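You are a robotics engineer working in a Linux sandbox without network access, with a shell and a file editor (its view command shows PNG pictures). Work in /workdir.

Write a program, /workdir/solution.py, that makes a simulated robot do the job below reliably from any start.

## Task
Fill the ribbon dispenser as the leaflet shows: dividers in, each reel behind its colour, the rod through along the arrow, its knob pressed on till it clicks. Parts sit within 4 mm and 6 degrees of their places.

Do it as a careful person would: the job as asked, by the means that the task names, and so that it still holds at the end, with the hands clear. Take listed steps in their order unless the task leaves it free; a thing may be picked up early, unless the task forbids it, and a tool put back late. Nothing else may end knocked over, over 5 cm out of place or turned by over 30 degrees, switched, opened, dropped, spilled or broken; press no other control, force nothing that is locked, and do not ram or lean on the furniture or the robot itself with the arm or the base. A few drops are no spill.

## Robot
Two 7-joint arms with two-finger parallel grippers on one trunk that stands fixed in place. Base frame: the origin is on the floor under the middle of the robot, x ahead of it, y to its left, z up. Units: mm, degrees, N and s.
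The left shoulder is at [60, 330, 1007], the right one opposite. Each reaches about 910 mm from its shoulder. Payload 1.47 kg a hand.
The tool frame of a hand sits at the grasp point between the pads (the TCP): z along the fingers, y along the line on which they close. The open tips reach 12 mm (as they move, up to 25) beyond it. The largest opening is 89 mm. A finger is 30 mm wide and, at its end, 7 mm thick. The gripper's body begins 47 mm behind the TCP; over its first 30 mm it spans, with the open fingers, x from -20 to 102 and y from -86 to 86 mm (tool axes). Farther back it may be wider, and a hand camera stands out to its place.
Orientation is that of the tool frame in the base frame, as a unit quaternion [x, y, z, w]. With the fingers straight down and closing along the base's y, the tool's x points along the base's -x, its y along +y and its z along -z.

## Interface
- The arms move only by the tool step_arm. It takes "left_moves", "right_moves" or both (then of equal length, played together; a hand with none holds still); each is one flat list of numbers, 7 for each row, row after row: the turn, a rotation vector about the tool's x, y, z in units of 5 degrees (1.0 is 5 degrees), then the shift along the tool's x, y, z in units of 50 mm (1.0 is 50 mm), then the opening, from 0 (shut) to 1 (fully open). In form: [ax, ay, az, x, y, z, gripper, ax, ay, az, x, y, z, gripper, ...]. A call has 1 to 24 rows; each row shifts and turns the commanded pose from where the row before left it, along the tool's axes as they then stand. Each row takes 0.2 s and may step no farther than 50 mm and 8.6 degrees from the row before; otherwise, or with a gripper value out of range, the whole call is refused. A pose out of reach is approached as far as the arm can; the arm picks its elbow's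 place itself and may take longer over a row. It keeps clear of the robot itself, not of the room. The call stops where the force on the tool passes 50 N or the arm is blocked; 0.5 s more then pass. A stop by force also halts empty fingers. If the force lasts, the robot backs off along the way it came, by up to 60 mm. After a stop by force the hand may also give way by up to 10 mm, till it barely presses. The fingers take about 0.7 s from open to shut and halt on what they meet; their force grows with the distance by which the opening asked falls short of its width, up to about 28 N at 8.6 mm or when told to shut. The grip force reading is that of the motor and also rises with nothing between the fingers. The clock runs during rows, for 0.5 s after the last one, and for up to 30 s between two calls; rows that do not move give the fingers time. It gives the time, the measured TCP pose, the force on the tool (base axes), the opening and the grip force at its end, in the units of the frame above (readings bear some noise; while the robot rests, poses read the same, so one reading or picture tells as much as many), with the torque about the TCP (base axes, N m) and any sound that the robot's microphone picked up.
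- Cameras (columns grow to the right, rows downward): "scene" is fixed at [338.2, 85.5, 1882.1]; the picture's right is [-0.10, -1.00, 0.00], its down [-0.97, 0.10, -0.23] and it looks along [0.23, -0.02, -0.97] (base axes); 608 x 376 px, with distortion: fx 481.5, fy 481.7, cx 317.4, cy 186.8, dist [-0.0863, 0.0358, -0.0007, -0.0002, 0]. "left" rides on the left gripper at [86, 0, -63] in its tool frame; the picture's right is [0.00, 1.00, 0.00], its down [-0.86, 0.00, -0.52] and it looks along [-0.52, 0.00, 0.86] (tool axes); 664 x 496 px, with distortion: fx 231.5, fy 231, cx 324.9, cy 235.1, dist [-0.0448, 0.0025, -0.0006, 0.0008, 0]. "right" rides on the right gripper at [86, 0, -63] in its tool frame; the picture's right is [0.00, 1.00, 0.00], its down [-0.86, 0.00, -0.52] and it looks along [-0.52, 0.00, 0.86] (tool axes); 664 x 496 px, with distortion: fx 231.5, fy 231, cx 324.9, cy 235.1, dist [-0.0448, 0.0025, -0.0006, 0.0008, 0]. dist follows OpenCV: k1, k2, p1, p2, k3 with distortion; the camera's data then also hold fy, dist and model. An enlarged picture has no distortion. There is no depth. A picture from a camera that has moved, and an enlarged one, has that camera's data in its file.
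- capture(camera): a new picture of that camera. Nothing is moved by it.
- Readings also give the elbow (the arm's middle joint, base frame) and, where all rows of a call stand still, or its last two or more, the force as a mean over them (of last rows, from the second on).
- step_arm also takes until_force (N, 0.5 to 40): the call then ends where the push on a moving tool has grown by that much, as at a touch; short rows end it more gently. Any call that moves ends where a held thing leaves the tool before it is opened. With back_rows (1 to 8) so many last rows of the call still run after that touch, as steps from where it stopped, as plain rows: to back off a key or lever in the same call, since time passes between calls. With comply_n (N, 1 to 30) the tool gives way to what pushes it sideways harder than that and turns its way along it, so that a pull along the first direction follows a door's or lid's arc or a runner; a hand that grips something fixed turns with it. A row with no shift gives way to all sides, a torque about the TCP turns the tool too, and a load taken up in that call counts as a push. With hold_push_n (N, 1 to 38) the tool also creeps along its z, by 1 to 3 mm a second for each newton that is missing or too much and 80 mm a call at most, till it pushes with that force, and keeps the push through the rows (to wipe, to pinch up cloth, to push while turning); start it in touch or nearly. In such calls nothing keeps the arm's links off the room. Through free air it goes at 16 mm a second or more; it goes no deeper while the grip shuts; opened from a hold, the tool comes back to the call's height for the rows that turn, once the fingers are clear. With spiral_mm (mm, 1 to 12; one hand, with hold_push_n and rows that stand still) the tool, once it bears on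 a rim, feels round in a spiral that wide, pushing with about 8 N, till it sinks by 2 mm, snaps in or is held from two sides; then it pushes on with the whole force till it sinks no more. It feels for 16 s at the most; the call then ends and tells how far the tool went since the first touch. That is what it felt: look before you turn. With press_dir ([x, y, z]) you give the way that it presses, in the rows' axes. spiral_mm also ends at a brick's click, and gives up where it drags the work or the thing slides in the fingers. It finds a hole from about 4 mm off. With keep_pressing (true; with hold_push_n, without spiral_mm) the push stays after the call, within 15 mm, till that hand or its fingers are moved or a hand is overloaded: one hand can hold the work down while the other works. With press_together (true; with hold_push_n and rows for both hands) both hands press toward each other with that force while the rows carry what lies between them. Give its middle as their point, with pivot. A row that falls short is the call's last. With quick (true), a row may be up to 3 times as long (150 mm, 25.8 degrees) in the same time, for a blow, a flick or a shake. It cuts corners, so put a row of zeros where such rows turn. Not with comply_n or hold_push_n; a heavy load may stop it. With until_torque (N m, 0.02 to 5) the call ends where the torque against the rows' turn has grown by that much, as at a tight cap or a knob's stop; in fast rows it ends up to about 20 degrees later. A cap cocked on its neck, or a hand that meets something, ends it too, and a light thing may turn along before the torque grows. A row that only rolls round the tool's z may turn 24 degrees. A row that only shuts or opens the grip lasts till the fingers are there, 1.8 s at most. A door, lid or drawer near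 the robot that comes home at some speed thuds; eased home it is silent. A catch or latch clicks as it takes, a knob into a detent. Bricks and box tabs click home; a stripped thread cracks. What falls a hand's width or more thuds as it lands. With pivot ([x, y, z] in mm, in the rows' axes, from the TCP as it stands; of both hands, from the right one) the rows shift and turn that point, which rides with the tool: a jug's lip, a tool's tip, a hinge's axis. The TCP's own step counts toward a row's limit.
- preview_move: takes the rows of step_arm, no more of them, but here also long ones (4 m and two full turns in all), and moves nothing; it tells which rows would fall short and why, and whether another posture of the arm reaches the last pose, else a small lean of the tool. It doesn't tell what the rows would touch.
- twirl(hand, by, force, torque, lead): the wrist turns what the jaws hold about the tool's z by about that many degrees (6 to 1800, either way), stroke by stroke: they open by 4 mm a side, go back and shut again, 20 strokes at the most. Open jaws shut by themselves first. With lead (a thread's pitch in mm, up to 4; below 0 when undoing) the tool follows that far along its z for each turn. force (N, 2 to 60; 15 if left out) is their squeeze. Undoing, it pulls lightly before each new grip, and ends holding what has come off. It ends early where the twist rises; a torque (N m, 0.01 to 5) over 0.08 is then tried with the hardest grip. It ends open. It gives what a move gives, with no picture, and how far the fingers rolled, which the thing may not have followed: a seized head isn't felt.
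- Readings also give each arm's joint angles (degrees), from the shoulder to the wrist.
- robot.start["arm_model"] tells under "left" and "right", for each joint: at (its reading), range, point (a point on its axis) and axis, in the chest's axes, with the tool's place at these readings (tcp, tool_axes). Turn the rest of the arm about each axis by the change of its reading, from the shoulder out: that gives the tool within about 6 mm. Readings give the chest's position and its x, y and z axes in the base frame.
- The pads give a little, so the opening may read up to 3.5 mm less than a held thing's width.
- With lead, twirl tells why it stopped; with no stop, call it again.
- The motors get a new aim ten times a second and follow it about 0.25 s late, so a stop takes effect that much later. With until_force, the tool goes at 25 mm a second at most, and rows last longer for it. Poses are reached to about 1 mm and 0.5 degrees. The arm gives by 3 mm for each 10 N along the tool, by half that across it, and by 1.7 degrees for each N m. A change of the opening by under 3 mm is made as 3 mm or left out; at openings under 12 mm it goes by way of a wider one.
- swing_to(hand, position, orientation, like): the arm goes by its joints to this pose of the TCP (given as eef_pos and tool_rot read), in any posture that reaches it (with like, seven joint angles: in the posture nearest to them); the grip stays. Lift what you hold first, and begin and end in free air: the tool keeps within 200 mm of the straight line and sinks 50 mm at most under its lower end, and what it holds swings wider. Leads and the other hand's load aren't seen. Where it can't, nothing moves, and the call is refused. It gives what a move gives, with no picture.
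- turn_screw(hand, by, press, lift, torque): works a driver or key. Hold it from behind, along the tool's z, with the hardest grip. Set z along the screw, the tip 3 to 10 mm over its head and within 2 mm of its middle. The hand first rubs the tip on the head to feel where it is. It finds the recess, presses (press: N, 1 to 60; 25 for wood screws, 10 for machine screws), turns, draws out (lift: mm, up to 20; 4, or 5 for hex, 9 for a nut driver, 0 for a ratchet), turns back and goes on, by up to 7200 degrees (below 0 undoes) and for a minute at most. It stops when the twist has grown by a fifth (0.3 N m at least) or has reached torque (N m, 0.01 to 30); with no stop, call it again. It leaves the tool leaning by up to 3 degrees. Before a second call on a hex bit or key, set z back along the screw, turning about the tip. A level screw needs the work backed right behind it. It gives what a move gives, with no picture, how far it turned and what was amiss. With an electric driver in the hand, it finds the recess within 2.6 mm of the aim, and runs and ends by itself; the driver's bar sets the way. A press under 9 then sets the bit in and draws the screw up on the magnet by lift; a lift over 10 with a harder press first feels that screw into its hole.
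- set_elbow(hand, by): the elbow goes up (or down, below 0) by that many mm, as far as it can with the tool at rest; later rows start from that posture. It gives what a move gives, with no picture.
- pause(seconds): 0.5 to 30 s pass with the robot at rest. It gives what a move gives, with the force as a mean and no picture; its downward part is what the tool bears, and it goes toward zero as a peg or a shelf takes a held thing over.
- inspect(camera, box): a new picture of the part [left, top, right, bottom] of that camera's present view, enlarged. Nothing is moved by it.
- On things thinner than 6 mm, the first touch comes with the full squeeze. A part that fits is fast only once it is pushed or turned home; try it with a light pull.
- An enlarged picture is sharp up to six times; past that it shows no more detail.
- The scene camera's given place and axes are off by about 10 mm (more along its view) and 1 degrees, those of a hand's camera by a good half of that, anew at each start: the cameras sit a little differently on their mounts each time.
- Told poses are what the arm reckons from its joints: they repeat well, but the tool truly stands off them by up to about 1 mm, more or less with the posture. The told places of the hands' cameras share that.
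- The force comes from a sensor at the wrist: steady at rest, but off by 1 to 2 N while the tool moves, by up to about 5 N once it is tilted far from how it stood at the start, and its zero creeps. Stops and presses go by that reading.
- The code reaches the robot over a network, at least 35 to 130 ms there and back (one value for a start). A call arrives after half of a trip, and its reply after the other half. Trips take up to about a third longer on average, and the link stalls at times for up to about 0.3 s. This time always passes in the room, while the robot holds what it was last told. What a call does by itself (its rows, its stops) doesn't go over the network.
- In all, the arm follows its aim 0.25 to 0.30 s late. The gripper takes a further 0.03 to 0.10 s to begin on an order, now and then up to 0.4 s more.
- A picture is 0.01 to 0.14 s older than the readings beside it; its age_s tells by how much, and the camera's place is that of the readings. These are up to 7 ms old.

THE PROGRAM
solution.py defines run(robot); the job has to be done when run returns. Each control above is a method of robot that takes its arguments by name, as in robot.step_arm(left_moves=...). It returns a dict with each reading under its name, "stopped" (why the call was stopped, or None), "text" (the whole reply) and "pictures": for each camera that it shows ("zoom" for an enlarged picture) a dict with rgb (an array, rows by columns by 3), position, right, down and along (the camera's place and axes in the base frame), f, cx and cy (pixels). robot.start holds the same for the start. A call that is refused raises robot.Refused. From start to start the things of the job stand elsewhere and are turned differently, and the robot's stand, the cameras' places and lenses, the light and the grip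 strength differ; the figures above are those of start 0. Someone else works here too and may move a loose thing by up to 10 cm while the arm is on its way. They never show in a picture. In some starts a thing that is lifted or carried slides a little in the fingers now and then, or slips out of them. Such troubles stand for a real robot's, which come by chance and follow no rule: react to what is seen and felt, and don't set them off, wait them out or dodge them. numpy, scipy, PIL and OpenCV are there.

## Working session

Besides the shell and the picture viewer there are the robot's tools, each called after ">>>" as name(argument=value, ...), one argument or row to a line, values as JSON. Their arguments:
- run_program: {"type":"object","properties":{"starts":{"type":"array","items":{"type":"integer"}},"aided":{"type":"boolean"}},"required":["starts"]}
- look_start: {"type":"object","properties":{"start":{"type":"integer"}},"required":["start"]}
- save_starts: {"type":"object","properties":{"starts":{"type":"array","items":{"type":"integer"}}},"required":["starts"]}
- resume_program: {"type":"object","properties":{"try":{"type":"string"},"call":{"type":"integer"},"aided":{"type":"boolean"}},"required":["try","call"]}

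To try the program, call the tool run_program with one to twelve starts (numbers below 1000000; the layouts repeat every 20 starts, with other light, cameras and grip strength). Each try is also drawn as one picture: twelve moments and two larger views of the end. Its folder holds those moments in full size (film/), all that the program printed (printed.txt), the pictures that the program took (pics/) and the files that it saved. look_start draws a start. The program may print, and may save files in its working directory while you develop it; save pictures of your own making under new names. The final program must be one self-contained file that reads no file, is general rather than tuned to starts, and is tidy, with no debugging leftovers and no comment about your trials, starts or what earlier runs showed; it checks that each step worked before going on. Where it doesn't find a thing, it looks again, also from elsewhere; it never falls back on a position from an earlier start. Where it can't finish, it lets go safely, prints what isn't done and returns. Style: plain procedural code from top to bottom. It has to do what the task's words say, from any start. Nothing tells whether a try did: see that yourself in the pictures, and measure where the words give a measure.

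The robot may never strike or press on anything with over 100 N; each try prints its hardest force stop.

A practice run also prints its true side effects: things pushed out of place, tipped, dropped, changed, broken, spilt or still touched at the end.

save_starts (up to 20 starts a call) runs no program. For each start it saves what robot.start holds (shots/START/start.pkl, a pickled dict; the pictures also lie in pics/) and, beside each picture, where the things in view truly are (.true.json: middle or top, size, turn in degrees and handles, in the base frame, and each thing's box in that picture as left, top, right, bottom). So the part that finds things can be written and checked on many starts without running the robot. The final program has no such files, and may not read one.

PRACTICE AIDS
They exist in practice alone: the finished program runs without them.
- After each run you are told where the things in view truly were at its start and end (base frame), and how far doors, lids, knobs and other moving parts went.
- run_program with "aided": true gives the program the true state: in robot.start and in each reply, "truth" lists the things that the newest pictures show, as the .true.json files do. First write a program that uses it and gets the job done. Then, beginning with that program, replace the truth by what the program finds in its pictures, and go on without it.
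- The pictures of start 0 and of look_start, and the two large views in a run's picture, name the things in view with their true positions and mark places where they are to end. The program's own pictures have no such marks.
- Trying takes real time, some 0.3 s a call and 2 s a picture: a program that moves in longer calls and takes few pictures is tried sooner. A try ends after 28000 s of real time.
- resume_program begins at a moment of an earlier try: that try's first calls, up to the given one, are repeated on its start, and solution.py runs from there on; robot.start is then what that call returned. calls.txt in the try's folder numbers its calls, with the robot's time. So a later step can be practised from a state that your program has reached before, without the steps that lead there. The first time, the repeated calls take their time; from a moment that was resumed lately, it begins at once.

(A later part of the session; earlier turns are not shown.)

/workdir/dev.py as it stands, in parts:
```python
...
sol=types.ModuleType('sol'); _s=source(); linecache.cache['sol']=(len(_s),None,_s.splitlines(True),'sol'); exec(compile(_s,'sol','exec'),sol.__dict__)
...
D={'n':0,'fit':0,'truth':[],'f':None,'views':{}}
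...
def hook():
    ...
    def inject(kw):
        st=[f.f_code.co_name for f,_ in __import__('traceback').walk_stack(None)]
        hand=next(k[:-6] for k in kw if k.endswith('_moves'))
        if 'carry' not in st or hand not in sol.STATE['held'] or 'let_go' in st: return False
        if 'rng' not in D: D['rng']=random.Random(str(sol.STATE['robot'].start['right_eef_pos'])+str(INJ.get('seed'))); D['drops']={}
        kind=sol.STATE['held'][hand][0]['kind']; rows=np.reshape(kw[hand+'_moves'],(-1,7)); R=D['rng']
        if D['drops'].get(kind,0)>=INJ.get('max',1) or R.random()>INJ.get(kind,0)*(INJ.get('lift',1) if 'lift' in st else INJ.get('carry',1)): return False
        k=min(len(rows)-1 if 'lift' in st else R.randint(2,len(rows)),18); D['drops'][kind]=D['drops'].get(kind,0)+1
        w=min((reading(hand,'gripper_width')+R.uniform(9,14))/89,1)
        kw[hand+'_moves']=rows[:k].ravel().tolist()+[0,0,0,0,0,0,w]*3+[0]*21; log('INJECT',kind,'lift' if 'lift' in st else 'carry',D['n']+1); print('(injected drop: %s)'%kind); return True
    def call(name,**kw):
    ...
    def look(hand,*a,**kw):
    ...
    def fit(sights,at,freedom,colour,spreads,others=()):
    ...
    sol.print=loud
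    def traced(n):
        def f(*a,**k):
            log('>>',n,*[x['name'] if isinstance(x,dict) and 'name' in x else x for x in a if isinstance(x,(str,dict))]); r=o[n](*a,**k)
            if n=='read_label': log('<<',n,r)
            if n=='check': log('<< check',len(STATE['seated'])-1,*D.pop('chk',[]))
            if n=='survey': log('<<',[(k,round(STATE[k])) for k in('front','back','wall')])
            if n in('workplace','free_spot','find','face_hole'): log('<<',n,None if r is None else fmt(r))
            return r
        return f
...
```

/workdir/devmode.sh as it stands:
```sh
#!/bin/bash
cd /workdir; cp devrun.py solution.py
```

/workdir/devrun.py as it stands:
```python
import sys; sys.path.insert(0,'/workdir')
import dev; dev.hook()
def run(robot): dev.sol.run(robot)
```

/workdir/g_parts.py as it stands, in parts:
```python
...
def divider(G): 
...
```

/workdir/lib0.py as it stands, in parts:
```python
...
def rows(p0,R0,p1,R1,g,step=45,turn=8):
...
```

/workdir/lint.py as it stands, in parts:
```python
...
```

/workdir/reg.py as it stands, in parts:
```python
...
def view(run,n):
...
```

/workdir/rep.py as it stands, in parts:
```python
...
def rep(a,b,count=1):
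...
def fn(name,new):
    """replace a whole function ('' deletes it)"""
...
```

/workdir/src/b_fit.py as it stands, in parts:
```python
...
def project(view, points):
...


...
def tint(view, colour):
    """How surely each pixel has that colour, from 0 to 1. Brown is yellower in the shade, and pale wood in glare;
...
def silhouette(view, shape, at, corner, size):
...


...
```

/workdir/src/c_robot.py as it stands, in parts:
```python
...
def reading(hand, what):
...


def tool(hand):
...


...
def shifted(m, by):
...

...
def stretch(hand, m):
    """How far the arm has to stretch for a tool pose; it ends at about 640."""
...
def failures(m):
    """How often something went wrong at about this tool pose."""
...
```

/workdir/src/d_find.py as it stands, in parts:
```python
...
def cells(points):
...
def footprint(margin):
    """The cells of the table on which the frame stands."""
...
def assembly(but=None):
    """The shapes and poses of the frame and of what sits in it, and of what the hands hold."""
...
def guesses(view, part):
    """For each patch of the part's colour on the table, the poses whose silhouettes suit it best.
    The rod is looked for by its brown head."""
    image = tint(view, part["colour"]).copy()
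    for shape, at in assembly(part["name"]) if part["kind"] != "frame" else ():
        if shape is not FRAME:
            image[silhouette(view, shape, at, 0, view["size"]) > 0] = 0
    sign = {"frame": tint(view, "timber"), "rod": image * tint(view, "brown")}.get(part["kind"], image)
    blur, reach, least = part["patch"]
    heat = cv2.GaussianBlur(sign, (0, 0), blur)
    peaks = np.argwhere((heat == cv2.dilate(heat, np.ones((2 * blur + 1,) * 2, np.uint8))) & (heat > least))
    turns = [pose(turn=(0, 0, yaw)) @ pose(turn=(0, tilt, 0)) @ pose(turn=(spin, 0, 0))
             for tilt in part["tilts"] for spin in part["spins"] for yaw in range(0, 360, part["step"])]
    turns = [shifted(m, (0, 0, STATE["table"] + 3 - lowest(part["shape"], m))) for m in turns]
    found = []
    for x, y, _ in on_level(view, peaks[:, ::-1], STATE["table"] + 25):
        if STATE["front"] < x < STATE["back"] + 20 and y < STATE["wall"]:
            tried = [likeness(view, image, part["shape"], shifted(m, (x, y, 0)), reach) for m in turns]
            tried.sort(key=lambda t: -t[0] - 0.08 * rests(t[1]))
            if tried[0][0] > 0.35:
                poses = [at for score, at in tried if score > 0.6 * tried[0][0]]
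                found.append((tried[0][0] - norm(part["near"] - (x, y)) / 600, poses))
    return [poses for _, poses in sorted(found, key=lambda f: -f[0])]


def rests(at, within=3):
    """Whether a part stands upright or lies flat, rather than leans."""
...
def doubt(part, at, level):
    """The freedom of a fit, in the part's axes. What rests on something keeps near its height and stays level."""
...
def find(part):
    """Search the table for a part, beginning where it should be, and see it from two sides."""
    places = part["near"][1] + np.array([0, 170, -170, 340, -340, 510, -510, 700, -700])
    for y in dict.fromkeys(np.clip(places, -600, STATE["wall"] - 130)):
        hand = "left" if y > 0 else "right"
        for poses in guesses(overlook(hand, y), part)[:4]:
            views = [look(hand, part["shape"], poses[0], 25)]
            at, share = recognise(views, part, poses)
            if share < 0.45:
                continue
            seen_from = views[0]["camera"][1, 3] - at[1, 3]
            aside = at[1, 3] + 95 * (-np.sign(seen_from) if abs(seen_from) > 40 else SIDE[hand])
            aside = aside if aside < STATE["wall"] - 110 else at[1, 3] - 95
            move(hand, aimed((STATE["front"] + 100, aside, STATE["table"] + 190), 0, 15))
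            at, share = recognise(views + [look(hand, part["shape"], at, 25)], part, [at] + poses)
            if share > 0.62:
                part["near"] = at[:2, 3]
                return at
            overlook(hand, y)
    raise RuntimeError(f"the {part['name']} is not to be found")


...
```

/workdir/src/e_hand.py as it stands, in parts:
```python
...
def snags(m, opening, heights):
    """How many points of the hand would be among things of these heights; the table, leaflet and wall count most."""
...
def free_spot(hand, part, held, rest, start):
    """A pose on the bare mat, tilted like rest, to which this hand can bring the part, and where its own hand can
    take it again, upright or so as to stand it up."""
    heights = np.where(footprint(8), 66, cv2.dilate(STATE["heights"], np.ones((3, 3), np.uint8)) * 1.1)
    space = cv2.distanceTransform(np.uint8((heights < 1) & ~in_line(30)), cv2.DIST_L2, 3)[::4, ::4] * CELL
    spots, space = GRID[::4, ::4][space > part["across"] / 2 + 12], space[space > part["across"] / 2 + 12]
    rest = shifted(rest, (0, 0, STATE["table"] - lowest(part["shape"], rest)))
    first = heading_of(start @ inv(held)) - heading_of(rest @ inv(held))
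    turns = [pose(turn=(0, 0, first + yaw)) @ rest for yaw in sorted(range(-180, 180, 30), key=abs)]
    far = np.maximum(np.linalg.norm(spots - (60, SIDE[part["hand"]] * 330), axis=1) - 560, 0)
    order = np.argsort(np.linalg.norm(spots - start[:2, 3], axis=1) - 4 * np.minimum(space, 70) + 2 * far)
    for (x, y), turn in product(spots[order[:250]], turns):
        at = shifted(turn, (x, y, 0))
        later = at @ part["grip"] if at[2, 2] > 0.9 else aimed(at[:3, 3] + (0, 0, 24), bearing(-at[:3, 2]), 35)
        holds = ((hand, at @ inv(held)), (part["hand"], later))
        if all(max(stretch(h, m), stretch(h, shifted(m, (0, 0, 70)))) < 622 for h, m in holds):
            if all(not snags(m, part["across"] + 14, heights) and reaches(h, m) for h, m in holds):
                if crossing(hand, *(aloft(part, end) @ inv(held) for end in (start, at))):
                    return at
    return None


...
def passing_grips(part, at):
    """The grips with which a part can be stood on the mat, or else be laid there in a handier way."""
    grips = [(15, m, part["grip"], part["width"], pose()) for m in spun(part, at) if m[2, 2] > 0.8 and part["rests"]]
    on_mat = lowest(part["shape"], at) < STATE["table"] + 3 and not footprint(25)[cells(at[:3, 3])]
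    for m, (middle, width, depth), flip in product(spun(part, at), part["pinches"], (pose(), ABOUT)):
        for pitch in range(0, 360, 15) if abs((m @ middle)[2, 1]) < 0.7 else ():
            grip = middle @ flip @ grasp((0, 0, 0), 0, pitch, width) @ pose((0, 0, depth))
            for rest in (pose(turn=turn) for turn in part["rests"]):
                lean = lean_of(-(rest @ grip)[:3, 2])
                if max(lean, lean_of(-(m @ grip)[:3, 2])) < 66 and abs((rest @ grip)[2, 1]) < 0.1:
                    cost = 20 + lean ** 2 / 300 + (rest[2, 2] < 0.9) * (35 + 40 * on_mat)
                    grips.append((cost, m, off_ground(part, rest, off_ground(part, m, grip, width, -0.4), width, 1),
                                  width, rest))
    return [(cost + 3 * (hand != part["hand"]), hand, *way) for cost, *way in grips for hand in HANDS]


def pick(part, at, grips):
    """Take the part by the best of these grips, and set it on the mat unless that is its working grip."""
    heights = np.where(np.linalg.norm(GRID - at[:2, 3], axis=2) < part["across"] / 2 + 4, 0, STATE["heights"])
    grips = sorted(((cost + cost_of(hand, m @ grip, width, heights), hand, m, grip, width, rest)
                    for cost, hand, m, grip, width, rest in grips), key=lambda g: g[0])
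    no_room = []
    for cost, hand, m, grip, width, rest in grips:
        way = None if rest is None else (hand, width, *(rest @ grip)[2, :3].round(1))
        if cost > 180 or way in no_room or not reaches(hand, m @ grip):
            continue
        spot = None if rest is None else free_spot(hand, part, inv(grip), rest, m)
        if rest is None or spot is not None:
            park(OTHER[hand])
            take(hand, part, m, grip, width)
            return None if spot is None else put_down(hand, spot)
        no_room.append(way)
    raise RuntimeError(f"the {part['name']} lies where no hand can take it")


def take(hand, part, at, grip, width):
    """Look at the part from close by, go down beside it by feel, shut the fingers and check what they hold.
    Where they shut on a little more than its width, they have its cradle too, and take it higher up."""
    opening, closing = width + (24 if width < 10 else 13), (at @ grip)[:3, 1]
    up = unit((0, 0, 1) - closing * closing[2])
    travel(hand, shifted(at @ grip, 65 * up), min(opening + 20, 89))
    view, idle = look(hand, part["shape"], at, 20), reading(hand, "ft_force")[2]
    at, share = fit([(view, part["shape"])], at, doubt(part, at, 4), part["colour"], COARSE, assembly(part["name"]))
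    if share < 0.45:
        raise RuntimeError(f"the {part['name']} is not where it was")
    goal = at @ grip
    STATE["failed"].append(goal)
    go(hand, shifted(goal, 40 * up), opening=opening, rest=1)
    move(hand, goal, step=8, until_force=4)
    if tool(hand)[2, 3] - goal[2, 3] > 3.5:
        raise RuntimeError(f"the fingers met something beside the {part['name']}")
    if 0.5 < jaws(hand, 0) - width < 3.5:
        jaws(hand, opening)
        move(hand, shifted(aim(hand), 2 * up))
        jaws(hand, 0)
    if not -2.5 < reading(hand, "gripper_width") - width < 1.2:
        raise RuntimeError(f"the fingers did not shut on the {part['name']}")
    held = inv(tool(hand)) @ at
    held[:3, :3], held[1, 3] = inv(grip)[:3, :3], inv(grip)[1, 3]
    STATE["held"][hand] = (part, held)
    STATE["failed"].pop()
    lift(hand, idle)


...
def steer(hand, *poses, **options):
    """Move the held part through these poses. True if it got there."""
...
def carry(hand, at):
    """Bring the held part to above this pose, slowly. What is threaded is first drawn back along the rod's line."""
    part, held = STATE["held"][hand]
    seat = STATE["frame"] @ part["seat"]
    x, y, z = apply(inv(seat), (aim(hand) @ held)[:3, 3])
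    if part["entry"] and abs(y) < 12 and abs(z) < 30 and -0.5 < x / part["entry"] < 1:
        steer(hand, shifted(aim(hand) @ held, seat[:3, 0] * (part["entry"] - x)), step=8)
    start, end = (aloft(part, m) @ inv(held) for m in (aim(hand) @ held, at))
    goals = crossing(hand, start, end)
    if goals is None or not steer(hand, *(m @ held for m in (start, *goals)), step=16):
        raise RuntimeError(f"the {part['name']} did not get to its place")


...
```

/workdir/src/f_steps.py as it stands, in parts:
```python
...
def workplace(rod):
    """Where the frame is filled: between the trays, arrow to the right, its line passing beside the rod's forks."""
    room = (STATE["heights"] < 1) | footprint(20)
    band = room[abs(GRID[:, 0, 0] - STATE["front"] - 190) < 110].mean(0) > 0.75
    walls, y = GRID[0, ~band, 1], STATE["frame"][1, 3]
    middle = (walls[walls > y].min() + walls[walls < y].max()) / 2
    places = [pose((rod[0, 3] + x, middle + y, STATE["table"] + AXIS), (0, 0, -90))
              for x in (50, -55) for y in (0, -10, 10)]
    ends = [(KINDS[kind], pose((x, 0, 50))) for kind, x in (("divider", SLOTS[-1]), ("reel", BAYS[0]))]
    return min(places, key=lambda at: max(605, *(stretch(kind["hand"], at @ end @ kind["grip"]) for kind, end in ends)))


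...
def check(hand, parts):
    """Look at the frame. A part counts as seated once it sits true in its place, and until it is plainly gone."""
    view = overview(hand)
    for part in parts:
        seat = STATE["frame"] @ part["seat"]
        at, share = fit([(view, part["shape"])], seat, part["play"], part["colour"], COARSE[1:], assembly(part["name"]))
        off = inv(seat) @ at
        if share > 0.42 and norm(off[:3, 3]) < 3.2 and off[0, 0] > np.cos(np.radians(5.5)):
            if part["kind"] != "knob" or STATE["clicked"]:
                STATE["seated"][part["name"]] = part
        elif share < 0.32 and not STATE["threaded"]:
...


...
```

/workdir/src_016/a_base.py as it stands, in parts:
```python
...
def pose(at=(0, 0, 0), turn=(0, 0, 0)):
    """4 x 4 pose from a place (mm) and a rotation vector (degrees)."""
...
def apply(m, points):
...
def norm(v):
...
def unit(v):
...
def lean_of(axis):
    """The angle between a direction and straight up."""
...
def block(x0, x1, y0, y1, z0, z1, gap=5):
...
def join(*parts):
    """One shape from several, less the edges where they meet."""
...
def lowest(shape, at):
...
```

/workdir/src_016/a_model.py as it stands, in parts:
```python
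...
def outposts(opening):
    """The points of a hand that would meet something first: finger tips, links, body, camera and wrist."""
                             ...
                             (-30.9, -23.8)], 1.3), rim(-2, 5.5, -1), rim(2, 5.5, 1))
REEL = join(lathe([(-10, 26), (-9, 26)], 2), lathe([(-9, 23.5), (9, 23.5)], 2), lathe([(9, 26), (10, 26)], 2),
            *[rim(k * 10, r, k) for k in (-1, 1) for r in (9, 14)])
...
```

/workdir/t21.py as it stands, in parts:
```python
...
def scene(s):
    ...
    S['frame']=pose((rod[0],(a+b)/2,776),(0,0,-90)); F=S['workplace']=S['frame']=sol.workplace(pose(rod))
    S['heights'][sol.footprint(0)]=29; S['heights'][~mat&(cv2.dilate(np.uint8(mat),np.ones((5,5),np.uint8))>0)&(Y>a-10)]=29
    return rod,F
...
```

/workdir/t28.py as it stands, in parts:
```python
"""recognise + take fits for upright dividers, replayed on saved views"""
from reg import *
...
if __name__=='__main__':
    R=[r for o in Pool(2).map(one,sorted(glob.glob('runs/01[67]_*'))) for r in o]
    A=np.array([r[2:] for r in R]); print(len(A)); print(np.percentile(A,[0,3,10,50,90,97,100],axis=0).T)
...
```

```bash
cd /workdir; python - <<'E'
from rep import *
rep('''REEL = join(''','''RACK = block(-8, 8, -33, 33, -27, -8)
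REEL = join(''')
fn('recognise','''def hiders(part, at):
    """What may hide a part: the assembly, and the rack of a standing divider."""
    return assembly(part["name"]) + [(RACK, at)] * int(part["kind"] == "divider" and at[2, 2] > 0.95)


def judge(views, part, guess):
    """Fit a guess to the views. Gives the pose and a score that is high where all of it is seen and makes sense."""
    at, share = fit([(view, part["shape"]) for view in views], guess, doubt(part, guess, 12), part["colour"],
                    (8,) + COARSE, hiders(part, guess))
    pixels = project(views[0], apply(at, part["shape"]["edges"][:, :3]))
    share *= min(1, 0.3 + ((pixels > 0) & (pixels < views[0]["size"])).all(1).mean())
    if part["kind"] == "rod":
        head = silhouette(views[0], KNOB, at @ pose((-9, 0, 0)), 0, views[0]["size"]) > 0
        share *= min(1, 1.4 * tint(views[0], "brown")[head].sum() / max(head.sum(), 1))
    possible = -6 < lowest(part["shape"], at) - STATE["table"] < 70 and (rests(guess) or not rests(at, 6))
    return at, possible * (share + 0.1 * rests(guess))


def recognise(views, part, poses):
    """Judge the best few unlike poses, then others around the winner: nearer or farther, slid along, or turned."""
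    chosen = []
    for at in poses:
        if len(chosen) < 6 and all(abs(at[:3, 0] @ m[:3, 0]) < 0.95 or abs(at[:3, 2] @ m[:3, 2]) < 0.9 for m in chosen):
            chosen.append(at)
    at, score = max((judge(views, part, guess) for guess in chosen), key=lambda f: f[1])
    for _ in range(3 if len(views) > 1 else 1):
        if score > 0.97 or score < 0.3:
            break
        tries = [shifted(at, d * unit((views[0]["camera"] - at)[:3, 3])) for d in (-7, 7, 14)]
        if part["kind"] == "frame":
            tries = [at @ pose((x, 0, 0)) for x in (-13, 13, -26, 26, -39, 39)]
        elif part["rests"] and (score < 0.75 or not rests(at)):
            tries += [at @ pose(turn=turn) for turn in np.vstack([np.eye(3), -np.eye(3)]) * 20]
        better = max((judge(views, part, guess) for guess in tries), key=lambda f: f[1])
        if better[1] < score + 0.02:
            break
        at, score = better
    return at, score


def review(view, part, at):
    """Fit a part again to a close view. It has to be where it was found; what leans needs the earlier views too."""
    others = hiders(part, at)
    alone, share = fit([(view, part["shape"])], at, doubt(part, at, 4), part["colour"], COARSE[1:], others)
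    if rests(at):
        return alone, share
    sights = [(v, part["shape"]) for v in (view, *part["views"])]
    return fit(sights, at, doubt(part, at, 4), part["colour"], COARSE[2:], others)[0], share
''')
rep('''            at, share = recognise(views + [look(hand, part["shape"], at, 25)], part, [at] + poses)
            if share > 0.62:
                part["near"] = at[:2, 3]
''','''            views.append(look(hand, part["shape"], at, 25))
            at, share = recognise(views, part, [at] + poses)
            if share > 0.62:
                part.update(near=at[:2, 3], views=views)
''')
rep('''    view, idle = look(hand, part["shape"], at, 20), reading(hand, "ft_force")[2]
    at, share = fit([(view, part["shape"])], at, doubt(part, at, 4), part["colour"], COARSE, assembly(part["name"]))
''','''    idle = reading(hand, "ft_force")[2]
    at, share = review(look(hand, part["shape"], at, 20), part, at)
''')
rep('''if share > 0.42 and norm(off[:3, 3]) < 3.2 and''','''if share > 0.42 and abs(off[0, 3]) < 3.2 and norm(off[1:3, 3]) < 5 and''')
rep('''    if goals is None or not steer(hand, *(m @ held for m in (start, *goals)), step=16):
''','''    if goals is not None:
        steer(hand, *(m @ held for m in (start, *goals)), step=16)
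    if norm((end - tool(hand))[:3, 3]) > 8:
''')
E
python lint.py; sed -i "s#runs/01\[67\]_\*#runs/017_*#" t28.py; time python t28.py
```

```text
1430 lines
43
[[  0.     0.92   0.94   1.04   1.1    1.1    1.1 ]
 [  0.     0.91   0.99   1.02   1.07   1.09   1.1 ]
 [  0.     0.45   0.63   0.82   0.94   0.98   1.  ]
 [ -2.08  -1.82  -1.43  -0.68   0.16   0.51   5.75]
 [ -1.19  -0.98  -0.49   0.29   1.11   2.16   5.75]
 [  0.08   0.17   0.29   0.96   1.45   2.18 305.64]]
017_start13 156 [ 0.99  1.03  0.4  -0.24 -0.3   0.98]
017_start9 296 [  0.     0.     0.     5.75   5.75 305.64]
real	1m31.168s
user	2m49.502s
sys	0m0.334s
```

```bash
cd /workdir; python - <<'E'
from rep import *
fn('cost_of','''def strikes(points):
    """How many pieces of the frame, and of what sits in it, hold any of these points."""
    count = 0
    for shape, at in assembly() if footprint(60)[cells(points)].any() else ():
        local = apply(inv(at), points)
        count += sum(((local @ planes[:, :3].T + planes[:, 3]).max(1) < 0.3).any() for planes in shape["planes"])
    return count


def cost_of(hand, m, width, heights):
    """How awkward a tool pose is for taking something: what the hand may meet, its lean, and earlier failures."""
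    lean = lean_of(-m[:3, 2])
    if max(stretch(hand, m), stretch(hand, shifted(m, (0, 0, 70)))) > 630 or abs(m[2, 1]) > 0.7 or lean > 66:
        return 1000
    swept = [apply(shifted(m, (0, 0, z)), outposts(width + spare)) for z, spare in ((0, 1), (0, 7), (0, 13), (12, 13))]
    failed = failures(m) + failures(shifted(m, (0, 0, 65)))
    cost = snags(m, width + 14, heights) * (1 + 2 * (lean > 25)) + lean ** 2 / 150 + 20 * failed
    return cost + 60 * min(strikes(np.vstack(swept)), 2)
''')
fn('footprint','''def over_frame(points, margin):
    """Which points lie over the frame, or that near to it."""
    local = (points[..., :2] - STATE["frame"][:2, 3]) @ STATE["frame"][:2, :2]
    return (abs(local) < (HALF + margin, 37 + margin)).all(-1)
''')
rep('footprint(60)[cells(points)].any()','over_frame(points, 5).any()')
rep('not footprint(25)[cells(at[:3, 3])]','not over_frame(at[:3, 3], 25)')
rep('footprint(8)','over_frame(GRID, 8)')
rep('footprint(20)','over_frame(GRID, 20)')
rep('''    heights = np.where(np.linalg.norm(GRID - at[:2, 3], axis=2) < part["across"] / 2 + 4, 0, STATE["heights"])
''','''    known = (np.linalg.norm(GRID - at[:2, 3], axis=2) < part["across"] / 2 + 4) | over_frame(GRID, 0)
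    heights = np.where(known, 0, STATE["heights"])
''')
rep('''                found.append((tried[0][0] - norm(part["near"] - (x, y)) / 600, poses))
''','''                stray = part["kind"] != "frame" and over_frame(poses[0][:3, 3], 0)
                found.append((tried[0][0] + 0.4 * stray - norm(part["near"] - (x, y)) / 600, poses))
''')
rep('''    The rod is looked for by its brown head."""''','''    The rod is looked for by its brown head; what has fallen into the frame comes first."""''')
s=open('dev.py').read()
s=s.replace("k=min(len(rows)-1 if 'lift' in st else R.randint(2,len(rows)),18);","k=len(rows) if 'lift' in st or R.random()<INJ.get('end',.5) else R.randint(2,len(rows));")
s=s.replace("        kw[hand+'_moves']=rows[:k].ravel().tolist()+","        o['call']('step_arm',**{hand+'_moves':rows[:k].ravel().tolist()}); D['n']+=1\n        kw[hand+'_moves']=")
s=s.replace("    def traced(n):\n        def f(*a,**k):\n","    def traced(n):\n        def f(*a,**k):\n            if n==INJ.get('stop'): print('(dev stop)'); raise KeyboardInterrupt\n")
open('dev.py','w').write(s)
open('devrun.py','w').write('''import sys; sys.path.insert(0,'/workdir')
import dev; dev.hook()
def run(robot):
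    try: dev.sol.run(robot)
    except KeyboardInterrupt: pass
''')
E
sed -i 's/sol.footprint(0)/sol.over_frame(GRID,0)/' t21.py; python lint.py; echo '{"seed":1,"divider":0.4,"lift":0,"carry":1,"end":0.65,"max":2,"stop":"insert_reel"}' > inject.json; ./devmode.sh; python t21.py 2>&1 | tail -5 | cut -c1-220
```

```text
1441 lines
layout 4
  divider l61/30>59U,ok | l61/30>59U,ok | l61/30>59U,ok | l61/30>59U,ok | l4/30>59U,ok | l4/44>45U,ok | l4/29>60S,l4/30>59U,ok | l61/29>60F,l61/30>59U,ok | ok | ok | l61/14>44U,ok | l61/14>44U,ok
  reel r52/30>59U,ok | r52/30>59U,ok | ok | ok | r52/14>44U,ok | r52/14>44U,ok
  knob r22/30>59U,ok | l22/30>59U,ok
  6s
```

>>> run_program(
  starts=[0,1,3,4,10,12,14,16],
  aided=true,
)

```text
start 0: the program ran to its end; ended at 419 s after 255 calls; force stops 0; side effects: none; picture: runs/018_start0/film.png
truly, at the start (base frame, mm): dispenser frame middle [581.0, -10.0, 768.0], turned 153.0 degrees; ribbon divider middle [687.0, 426.0, 768.0], turned -90.0 degrees; ribbon divider middle [687.0, 378.0, 768.0], turned -90.0 degrees; ribbon divider middle [687.0, 330.0, 768.0], turned -90.0 degrees; ribbon divider middle [687.0, 282.0, 768.0], turned -90.0 degrees; ribbon divider middle [687.0, 234.0, 768.0], turned -90.0 degrees; blue satin reel middle [670.0, -260.0, 771.0], turned -180.0 degrees; yellow satin reel middle [560.0, -335.0, 771.0], turned -180.0 degrees; red satin reel middle [560.0, -185.0, 771.0], turned -180.0 degrees; green satin reel middle [670.0, -185.0, 771.0], turned -180.0 degrees; purple satin reel middle [670.0, -335.0, 771.0], turned -180.0 degrees; orange satin reel middle [560.0, -260.0, 771.0], turned -180.0 degrees; ribbon rod middle [594.0, 330.0, 763.0], turned 0.0 degrees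; rod end knob middle [535.0, 290.0, 762.0], turned -82.0 degrees
truly, at the end (base frame, mm): dispenser frame middle [539.0, 27.0, 768.0], turned -90.0 degrees; ribbon divider middle [539.0, 104.0, 773.0], turned -90.0 degrees; ribbon divider middle [539.0, 65.0, 773.0], turned -91.0 degrees; ribbon divider middle [538.0, -48.0, 773.0], turned -91.0 degrees; ribbon divider middle [539.0, 27.0, 773.0], turned -91.0 degrees; ribbon divider middle [538.0, -11.0, 773.0], turned -90.0 degrees; blue satin reel middle [670.0, -260.0, 771.0], turned -180.0 degrees; yellow satin reel middle [560.0, -335.0, 771.0], turned -180.0 degrees; red satin reel middle [560.0, -185.0, 771.0], turned -180.0 degrees; green satin reel middle [670.0, -185.0, 771.0], turned -180.0 degrees; purple satin reel middle [670.0, -335.0, 771.0], turned -180.0 degrees; orange satin reel middle [560.0, -260.0, 771.0], turned -180.0 degrees; ribbon rod middle [594.0, 330.0, 763.0], turned 0.0 degrees; rod end knob middle [535.0, 291.0, 762.0], turned -85.0 degrees; pink parts tray middle [635.0, 331.0, 752.0], turned -90.0 degrees; white reel tray middle [630.0, -260.0, 746.0], turned -90.0 degrees
(injected drop: divider)
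Trouble: the divider 4 slipped out.
(injected drop: divider)
Trouble: the divider 4 slipped out.
(dev stop)

start 1: the program ran to its end; ended at 1248 s after 806 calls; force stops 0; side effects: none; picture: runs/018_start1/film.png
truly, at the start (base frame, mm): dispenser frame middle [464.0, 3.0, 768.0], turned -168.0 degrees; ribbon divider middle [537.0, 326.0, 768.0], turned -90.0 degrees; ribbon divider middle [537.0, 278.0, 768.0], turned -90.0 degrees; ribbon divider middle [537.0, 230.0, 768.0], turned -90.0 degrees; ribbon divider middle [537.0, 182.0, 768.0], turned -90.0 degrees; ribbon divider middle [537.0, 134.0, 768.0], turned -90.0 degrees; blue satin reel middle [507.0, -342.0, 771.0], turned 178.0 degrees; yellow satin reel middle [394.0, -413.0, 771.0], turned 178.0 degrees; red satin reel middle [399.0, -263.0, 771.0], turned 178.0 degrees; green satin reel middle [509.0, -267.0, 771.0], turned 178.0 degrees; purple satin reel middle [504.0, -417.0, 771.0], turned 178.0 degrees; orange satin reel middle [397.0, -338.0, 771.0], turned 178.0 degrees; ribbon rod middle [444.0, 230.0, 763.0], turned 0.0 degrees; rod end knob middle [385.0, 190.0, 762.0], turned -82.0 degrees; pink parts tray middle [485.0, 230.0, 752.0], turned -90.0 degrees; white reel tray middle [467.0, -341.0, 746.0], turned -92.0 degrees
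truly, at the end (base frame, mm): dispenser frame middle [496.0, -63.0, 768.0], turned -90.0 degrees; ribbon divider middle [422.0, -20.0, 767.0], turned -90.0 degrees; ribbon divider middle [496.0, -101.0, 773.0], turned -90.0 degrees; ribbon divider middle [496.0, -139.0, 773.0], turned -90.0 degrees; ribbon divider middle [495.0, -25.0, 773.0], turned -90.0 degrees; ribbon divider middle [496.0, -63.0, 773.0], turned -90.0 degrees; blue satin reel middle [507.0, -342.0, 771.0], turned 178.0 degrees; yellow satin reel middle [394.0, -413.0, 771.0], turned 178.0 degrees; red satin reel middle [399.0, -263.0, 771.0], turned 178.0 degrees; green satin reel middle [509.0, -267.0, 771.0], turned 178.0 degrees; purple satin reel middle [504.0, -417.0, 771.0], turned 178.0 degrees; orange satin reel middle [397.0, -338.0, 771.0], turned 178.0 degrees; ribbon rod middle [444.0, 230.0, 763.0], turned 0.0 degrees; rod end knob middle [385.0, 190.0, 762.0], turned -85.0 degrees; white reel tray middle [467.0, -341.0, 746.0], turned -92.0 degrees; pink parts tray middle [485.0, 230.0, 752.0], turned -90.0 degrees
(injected drop: divider)
Trouble: the divider 2 slipped out.
(injected drop: divider)
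Trouble: the divider 4 slipped out.
Trouble: the divider 4 does not sit in the fingers as it should.
Trouble: the divider 5 is not where it was.
Trouble: the divider 5 is not where it was.
Trouble: the divider 5 is not to be found.
Trouble: the divider 5 is not where it was.
Trouble: the divider 5 is not to be found.
Trouble: the divider 5 is not to be found.
Trouble: the divider 5 is not where it was.
Trouble: the divider 5 is not to be found.
Stopped: the divider 5 does not go into its place. Not done: divider 5, blue reel, yellow reel, red reel, green reel, purple reel, orange reel, rod, knob.

start 3: the program ran to its end; ended at 449 s after 259 calls; force stops 0; side effects: none; picture: runs/018_start3/film.png
truly, at the start (base frame, mm): dispenser frame middle [538.0, -88.0, 768.0], turned 14.0 degrees; ribbon divider middle [637.0, 276.0, 768.0], turned -90.0 degrees; ribbon divider middle [637.0, 228.0, 768.0], turned -90.0 degrees; ribbon divider middle [637.0, 180.0, 768.0], turned -90.0 degrees; ribbon divider middle [637.0, 132.0, 768.0], turned -90.0 degrees; ribbon divider middle [637.0, 84.0, 768.0], turned -90.0 degrees; blue satin reel middle [620.0, -410.0, 771.0], turned -180.0 degrees; yellow satin reel middle [510.0, -485.0, 771.0], turned -180.0 degrees; red satin reel middle [510.0, -335.0, 771.0], turned -180.0 degrees; green satin reel middle [620.0, -335.0, 771.0], turned -180.0 degrees; purple satin reel middle [620.0, -485.0, 771.0], turned -180.0 degrees; orange satin reel middle [510.0, -410.0, 771.0], turned -180.0 degrees; ribbon rod middle [544.0, 180.0, 763.0], turned 0.0 degrees; rod end knob middle [485.0, 140.0, 762.0], turned -82.0 degrees; pink parts tray middle [585.0, 180.0, 752.0], turned -90.0 degrees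; white reel tray middle [580.0, -410.0, 746.0], turned -90.0 degrees
truly, at the end (base frame, mm): dispenser frame middle [489.0, -126.0, 768.0], turned -90.0 degrees; ribbon divider middle [637.0, 276.0, 768.0], turned -90.0 degrees; ribbon divider middle [637.0, 228.0, 768.0], turned -90.0 degrees; ribbon divider middle [489.0, -204.0, 781.0], turned -94.0 degrees; ribbon divider middle [637.0, 132.0, 768.0], turned -90.0 degrees; ribbon divider middle [637.0, 84.0, 768.0], turned -90.0 degrees; blue satin reel middle [620.0, -410.0, 771.0], turned -180.0 degrees; yellow satin reel middle [510.0, -485.0, 771.0], turned -180.0 degrees; red satin reel middle [510.0, -335.0, 771.0], turned -180.0 degrees; green satin reel middle [620.0, -335.0, 771.0], turned -180.0 degrees; purple satin reel middle [620.0, -485.0, 771.0], turned -180.0 degrees; orange satin reel middle [510.0, -410.0, 771.0], turned -180.0 degrees; ribbon rod middle [544.0, 180.0, 763.0], turned 0.0 degrees; rod end knob middle [485.0, 140.0, 762.0], turned -82.0 degrees; white reel tray middle [580.0, -410.0, 746.0], turned -90.0 degrees; pink parts tray middle [585.0, 180.0, 752.0], turned -90.0 degrees
(injected drop: divider)
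Trouble: the divider 1 slipped out.
Trouble: the divider 1 is not where it was.
Trouble: the divider 1 is not where it was.
Trouble: the divider 1 lies where no hand can take it.
Trouble: the divider 1 is not where it was.
Trouble: the fingers did not shut on the divider 1.
Trouble: the divider 1 is not where it was.
Trouble: the divider 1 is not where it was.
Stopped: the divider 1 does not go into its place. Not done: divider 1, divider 2, divider 3, divider 4, divider 5, blue reel, yellow reel, red reel, green reel, purple reel, orange reel, rod, knob.

start 4: the program ran to its end; ended at 358 s after 216 calls; force stops 0; side effects: none; picture: runs/018_start4/film.png
truly, at the start (base frame, mm): dispenser frame middle [541.0, 82.0, 768.0], turned -20.0 degrees; ribbon divider middle [636.0, 470.0, 768.0], turned -93.0 degrees; ribbon divider middle [634.0, 422.0, 768.0], turned -93.0 degrees; ribbon divider middle [631.0, 374.0, 768.0], turned -93.0 degrees; ribbon divider middle [629.0, 326.0, 768.0], turned -93.0 degrees; ribbon divider middle [626.0, 278.0, 768.0], turned -93.0 degrees; blue satin reel middle [611.0, -196.0, 771.0], turned 180.0 degrees; yellow satin reel middle [500.0, -270.0, 771.0], turned 180.0 degrees; red satin reel middle [502.0, -120.0, 771.0], turned 180.0 degrees; green satin reel middle [612.0, -121.0, 771.0], turned 180.0 degrees; purple satin reel middle [610.0, -271.0, 771.0], turned 180.0 degrees; orange satin reel middle [501.0, -195.0, 771.0], turned 180.0 degrees; ribbon rod middle [539.0, 379.0, 763.0], turned -3.0 degrees; rod end knob middle [477.0, 342.0, 762.0], turned -85.0 degrees; white reel tray middle [571.0, -195.0, 746.0], turned -90.0 degrees
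truly, at the end (base frame, mm): dispenser frame middle [491.0, 82.0, 768.0], turned -90.0 degrees; ribbon divider middle [491.0, 120.0, 773.0], turned -90.0 degrees; ribbon divider middle [489.0, 5.0, 778.0], turned -90.0 degrees; ribbon divider middle [491.0, 44.0, 773.0], turned -90.0 degrees; ribbon divider middle [491.0, 158.0, 773.0], turned -90.0 degrees; ribbon divider middle [491.0, 82.0, 773.0], turned -90.0 degrees; blue satin reel middle [611.0, -196.0, 771.0], turned 180.0 degrees; yellow satin reel middle [500.0, -270.0, 771.0], turned 180.0 degrees; red satin reel middle [502.0, -120.0, 771.0], turned 180.0 degrees; green satin reel middle [612.0, -121.0, 771.0], turned 180.0 degrees; purple satin reel middle [610.0, -271.0, 771.0], turned 180.0 degrees; orange satin reel middle [501.0, -195.0, 771.0], turned 180.0 degrees; ribbon rod middle [539.0, 378.0, 763.0], turned -3.0 degrees; rod end knob middle [477.0, 342.0, 762.0], turned -88.0 degrees; pink parts tray middle [579.0, 376.0, 752.0], turned -93.0 degrees; white reel tray middle [571.0, -195.0, 746.0], turned -90.0 degrees
(injected drop: divider)
Trouble: the divider 1 slipped out.
(injected drop: divider)
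Trouble: the divider 4 slipped out.
(dev stop)

start 10: the program ran to its end; ended at 825 s after 451 calls; force stops 0; side effects: none; picture: runs/018_start10/film.png
truly, at the start (base frame, mm): dispenser frame middle [467.0, 32.0, 768.0], turned 102.0 degrees; ribbon divider middle [585.0, 430.0, 768.0], turned -91.0 degrees; ribbon divider middle [584.0, 382.0, 768.0], turned -91.0 degrees; ribbon divider middle [583.0, 334.0, 768.0], turned -91.0 degrees; ribbon divider middle [582.0, 286.0, 768.0], turned -91.0 degrees; ribbon divider middle [582.0, 238.0, 768.0], turned -91.0 degrees; blue satin reel middle [589.0, -254.0, 771.0], turned 180.0 degrees; yellow satin reel middle [479.0, -329.0, 771.0], turned 180.0 degrees; red satin reel middle [479.0, -179.0, 771.0], turned 180.0 degrees; green satin reel middle [589.0, -179.0, 771.0], turned 180.0 degrees; purple satin reel middle [589.0, -329.0, 771.0], turned 180.0 degrees; orange satin reel middle [479.0, -254.0, 771.0], turned 180.0 degrees; ribbon rod middle [490.0, 335.0, 763.0], turned -1.0 degrees; rod end knob middle [431.0, 296.0, 762.0], turned -83.0 degrees; white reel tray middle [549.0, -254.0, 746.0], turned -90.0 degrees; pink parts tray middle [531.0, 334.0, 752.0], turned -91.0 degrees
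truly, at the end (base frame, mm): dispenser frame middle [542.0, 33.0, 768.0], turned -90.0 degrees; ribbon divider middle [542.0, 33.0, 773.0], turned -90.0 degrees; ribbon divider middle [542.0, -5.0, 773.0], turned -90.0 degrees; ribbon divider middle [542.0, 108.0, 773.0], turned 90.0 degrees; ribbon divider middle [542.0, 71.0, 773.0], turned 90.0 degrees; ribbon divider middle [542.0, -43.0, 773.0], turned -90.0 degrees; blue satin reel middle [589.0, -254.0, 771.0], turned 180.0 degrees; yellow satin reel middle [479.0, -329.0, 771.0], turned 180.0 degrees; red satin reel middle [479.0, -179.0, 771.0], turned 180.0 degrees; green satin reel middle [589.0, -179.0, 771.0], turned 180.0 degrees; purple satin reel middle [589.0, -329.0, 771.0], turned 180.0 degrees; orange satin reel middle [479.0, -254.0, 771.0], turned 180.0 degrees; ribbon rod middle [493.0, 343.0, 763.0], turned -3.0 degrees; rod end knob middle [432.0, 307.0, 762.0], turned -89.0 degrees; pink parts tray middle [534.0, 342.0, 752.0], turned -93.0 degrees; ribbon dispenser leaflet middle [817.0, 48.0, 873.0], turned -90.0 degrees
(injected drop: divider)
Trouble: the divider 1 slipped out.
Trouble: the fingers did not shut on the divider 1.
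Trouble: the divider 1 is not where it was.
Trouble: the frame is not where it was.
(injected drop: divider)
Trouble: the divider 1 slipped out.
(dev stop)

start 12: the program ran to its end; ended at 457 s after 268 calls; force stops 0; side effects: none; picture: runs/018_start12/film.png
truly, at the start (base frame, mm): dispenser frame middle [490.0, -114.0, 768.0], turned 65.0 degrees; ribbon divider middle [535.0, 279.0, 768.0], turned -90.0 degrees; ribbon divider middle [535.0, 231.0, 768.0], turned -90.0 degrees; ribbon divider middle [535.0, 183.0, 768.0], turned -90.0 degrees; ribbon divider middle [536.0, 135.0, 768.0], turned -90.0 degrees; ribbon divider middle [536.0, 87.0, 768.0], turned -90.0 degrees; blue satin reel middle [520.0, -410.0, 771.0], turned -180.0 degrees; yellow satin reel middle [410.0, -485.0, 771.0], turned -180.0 degrees; red satin reel middle [410.0, -335.0, 771.0], turned -180.0 degrees; green satin reel middle [520.0, -335.0, 771.0], turned -180.0 degrees; purple satin reel middle [520.0, -485.0, 771.0], turned -180.0 degrees; orange satin reel middle [410.0, -410.0, 771.0], turned -180.0 degrees; ribbon rod middle [443.0, 182.0, 763.0], turned 0.0 degrees; rod end knob middle [384.0, 142.0, 762.0], turned -81.0 degrees; pink parts tray middle [483.0, 182.0, 752.0], turned -90.0 degrees; white reel tray middle [480.0, -410.0, 746.0], turned -90.0 degrees
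truly, at the end (base frame, mm): dispenser frame middle [498.0, -135.0, 768.0], turned -88.0 degrees; ribbon divider middle [535.0, 279.0, 768.0], turned -90.0 degrees; ribbon divider middle [535.0, 231.0, 768.0], turned -90.0 degrees; ribbon divider middle [510.0, -226.0, 773.0], turned -65.0 degrees; ribbon divider middle [536.0, 135.0, 768.0], turned -90.0 degrees; ribbon divider middle [536.0, 87.0, 768.0], turned -90.0 degrees; blue satin reel middle [520.0, -410.0, 771.0], turned -180.0 degrees; yellow satin reel middle [410.0, -485.0, 771.0], turned -180.0 degrees; red satin reel middle [410.0, -335.0, 771.0], turned -180.0 degrees; green satin reel middle [520.0, -335.0, 771.0], turned -180.0 degrees; purple satin reel middle [520.0, -485.0, 771.0], turned -180.0 degrees; orange satin reel middle [410.0, -410.0, 771.0], turned -180.0 degrees; ribbon rod middle [443.0, 182.0, 763.0], turned 0.0 degrees; rod end knob middle [384.0, 142.0, 762.0], turned -85.0 degrees; white reel tray middle [480.0, -410.0, 746.0], turned -90.0 degrees; pink parts tray middle [483.0, 182.0, 752.0], turned -90.0 degrees
(injected drop: divider)
Trouble: the divider 1 slipped out.
Trouble: the fingers met something beside the divider 1.
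Trouble: the fingers did not shut on the divider 1.
Trouble: the fingers met something beside the divider 1.
Trouble: the fingers met something beside the divider 1.
Trouble: the fingers met something beside the divider 1.
Trouble: the fingers met something beside the divider 1.
Trouble: the fingers met something beside the divider 1.
Stopped: the divider 1 does not go into its place. Not done: divider 1, divider 2, divider 3, divider 4, divider 5, blue reel, yellow reel, red reel, green reel, purple reel, orange reel, rod, knob.

start 14: the program ran to its end; ended at 416 s after 251 calls; force stops 0; side effects: none; picture: runs/018_start14/film.png
truly, at the start (base frame, mm): dispenser frame middle [638.0, -15.0, 768.0], turned -175.0 degrees; ribbon divider middle [737.0, 426.0, 768.0], turned -90.0 degrees; ribbon divider middle [737.0, 378.0, 768.0], turned -90.0 degrees; ribbon divider middle [737.0, 330.0, 768.0], turned -90.0 degrees; ribbon divider middle [737.0, 282.0, 768.0], turned -90.0 degrees; ribbon divider middle [737.0, 234.0, 768.0], turned -90.0 degrees; blue satin reel middle [716.0, -243.0, 771.0], turned -175.0 degrees; yellow satin reel middle [612.0, -327.0, 771.0], turned -175.0 degrees; red satin reel middle [600.0, -177.0, 771.0], turned -175.0 degrees; green satin reel middle [709.0, -168.0, 771.0], turned -175.0 degrees; purple satin reel middle [722.0, -318.0, 771.0], turned -175.0 degrees; orange satin reel middle [606.0, -252.0, 771.0], turned -175.0 degrees; ribbon rod middle [644.0, 330.0, 763.0], turned 0.0 degrees; rod end knob middle [585.0, 290.0, 762.0], turned -82.0 degrees
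truly, at the end (base frame, mm): dispenser frame middle [585.0, 26.0, 768.0], turned -89.0 degrees; ribbon divider middle [737.0, 426.0, 768.0], turned -90.0 degrees; ribbon divider middle [737.0, 378.0, 768.0], turned -90.0 degrees; ribbon divider middle [744.0, 93.0, 742.0], turned -42.0 degrees; ribbon divider middle [737.0, 282.0, 768.0], turned -90.0 degrees; ribbon divider middle [737.0, 234.0, 768.0], turned -90.0 degrees; blue satin reel middle [716.0, -243.0, 771.0], turned -175.0 degrees; yellow satin reel middle [612.0, -327.0, 771.0], turned -175.0 degrees; red satin reel middle [600.0, -177.0, 771.0], turned -175.0 degrees; green satin reel middle [709.0, -168.0, 771.0], turned -175.0 degrees; purple satin reel middle [722.0, -318.0, 771.0], turned -175.0 degrees; orange satin reel middle [606.0, -252.0, 771.0], turned -175.0 degrees; ribbon rod middle [644.0, 330.0, 763.0], turned 0.0 degrees; rod end knob middle [585.0, 290.0, 762.0], turned -82.0 degrees; pink parts tray middle [685.0, 330.0, 752.0], turned -90.0 degrees; white reel tray middle [676.0, -246.0, 746.0], turned -85.0 degrees
(injected drop: divider)
Trouble: the divider 1 slipped out.
(injected drop: divider)
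Trouble: the divider 1 slipped out.
Trouble: the fingers met something beside the divider 1.
Trouble: the fingers met something beside the divider 1.
Trouble: the fingers met something beside the divider 1.
Trouble: the fingers met something beside the divider 1.
Trouble: the fingers met something beside the divider 1.
Trouble: the fingers met something beside the divider 1.
Stopped: the divider 1 does not go into its place. Not done: divider 1, divider 2, divider 3, divider 4, divider 5, blue reel, yellow reel, red reel, green reel, purple reel, orange reel, rod, knob.

start 16: the program ran to its end; ended at 1663 s after 1002 calls; force stops 0; side effects: none; picture: runs/018_start16/film.png
truly, at the start (base frame, mm): dispenser frame middle [691.0, -50.0, 768.0], turned 150.0 degrees; ribbon divider middle [737.0, 326.0, 768.0], turned -90.0 degrees; ribbon divider middle [737.0, 278.0, 768.0], turned -90.0 degrees; ribbon divider middle [737.0, 230.0, 768.0], turned -90.0 degrees; ribbon divider middle [737.0, 182.0, 768.0], turned -90.0 degrees; ribbon divider middle [737.0, 134.0, 768.0], turned -90.0 degrees; blue satin reel middle [706.0, -353.0, 771.0], turned -180.0 degrees; yellow satin reel middle [597.0, -429.0, 771.0], turned -180.0 degrees; red satin reel middle [596.0, -279.0, 771.0], turned -180.0 degrees; green satin reel middle [706.0, -278.0, 771.0], turned -180.0 degrees; purple satin reel middle [707.0, -428.0, 771.0], turned -180.0 degrees; orange satin reel middle [596.0, -354.0, 771.0], turned -180.0 degrees; ribbon rod middle [644.0, 230.0, 763.0], turned 0.0 degrees; rod end knob middle [585.0, 190.0, 762.0], turned -82.0 degrees; white reel tray middle [666.0, -353.0, 746.0], turned -90.0 degrees
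truly, at the end (base frame, mm): dispenser frame middle [589.0, -70.0, 768.0], turned -90.0 degrees; ribbon divider middle [589.0, -70.0, 773.0], turned -90.0 degrees; ribbon divider middle [589.0, -32.0, 773.0], turned -90.0 degrees; ribbon divider middle [588.0, -108.0, 773.0], turned -90.0 degrees; ribbon divider middle [678.0, 441.0, 763.0], turned -172.0 degrees; blue satin reel middle [706.0, -353.0, 771.0], turned -180.0 degrees; yellow satin reel middle [597.0, -429.0, 771.0], turned -180.0 degrees; red satin reel middle [596.0, -279.0, 771.0], turned -180.0 degrees; green satin reel middle [706.0, -278.0, 771.0], turned -180.0 degrees; purple satin reel middle [707.0, -428.0, 771.0], turned -180.0 degrees; orange satin reel middle [596.0, -354.0, 771.0], turned -180.0 degrees; ribbon rod middle [643.0, 231.0, 763.0], turned 180.0 degrees; rod end knob middle [583.0, 192.0, 762.0], turned -85.0 degrees; white reel tray middle [666.0, -353.0, 746.0], turned -90.0 degrees; pink parts tray middle [683.0, 231.0, 752.0], turned -90.0 degrees
Trouble: the divider 3 slipped out.
(injected drop: divider)
Trouble: the divider 3 slipped out.
(injected drop: divider)
Trouble: the divider 3 slipped out.
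Trouble: the divider 3 slipped out.
Trouble: the fingers met something beside the divider 3.
Trouble: the divider 1 is not where it was.
Trouble: the divider 1 is not to be found.
Trouble: the divider 1 is not where it was.
Trouble: the divider 1 is not where it was.
Trouble: the divider 1 is not where it was.
Trouble: the divider 2 is not where it was.
Stopped: the divider 1 does not go into its place. Not done: divider 1, divider 5, blue reel, yellow reel, red reel, green reel, purple reel, orange reel, rod, knob.
```

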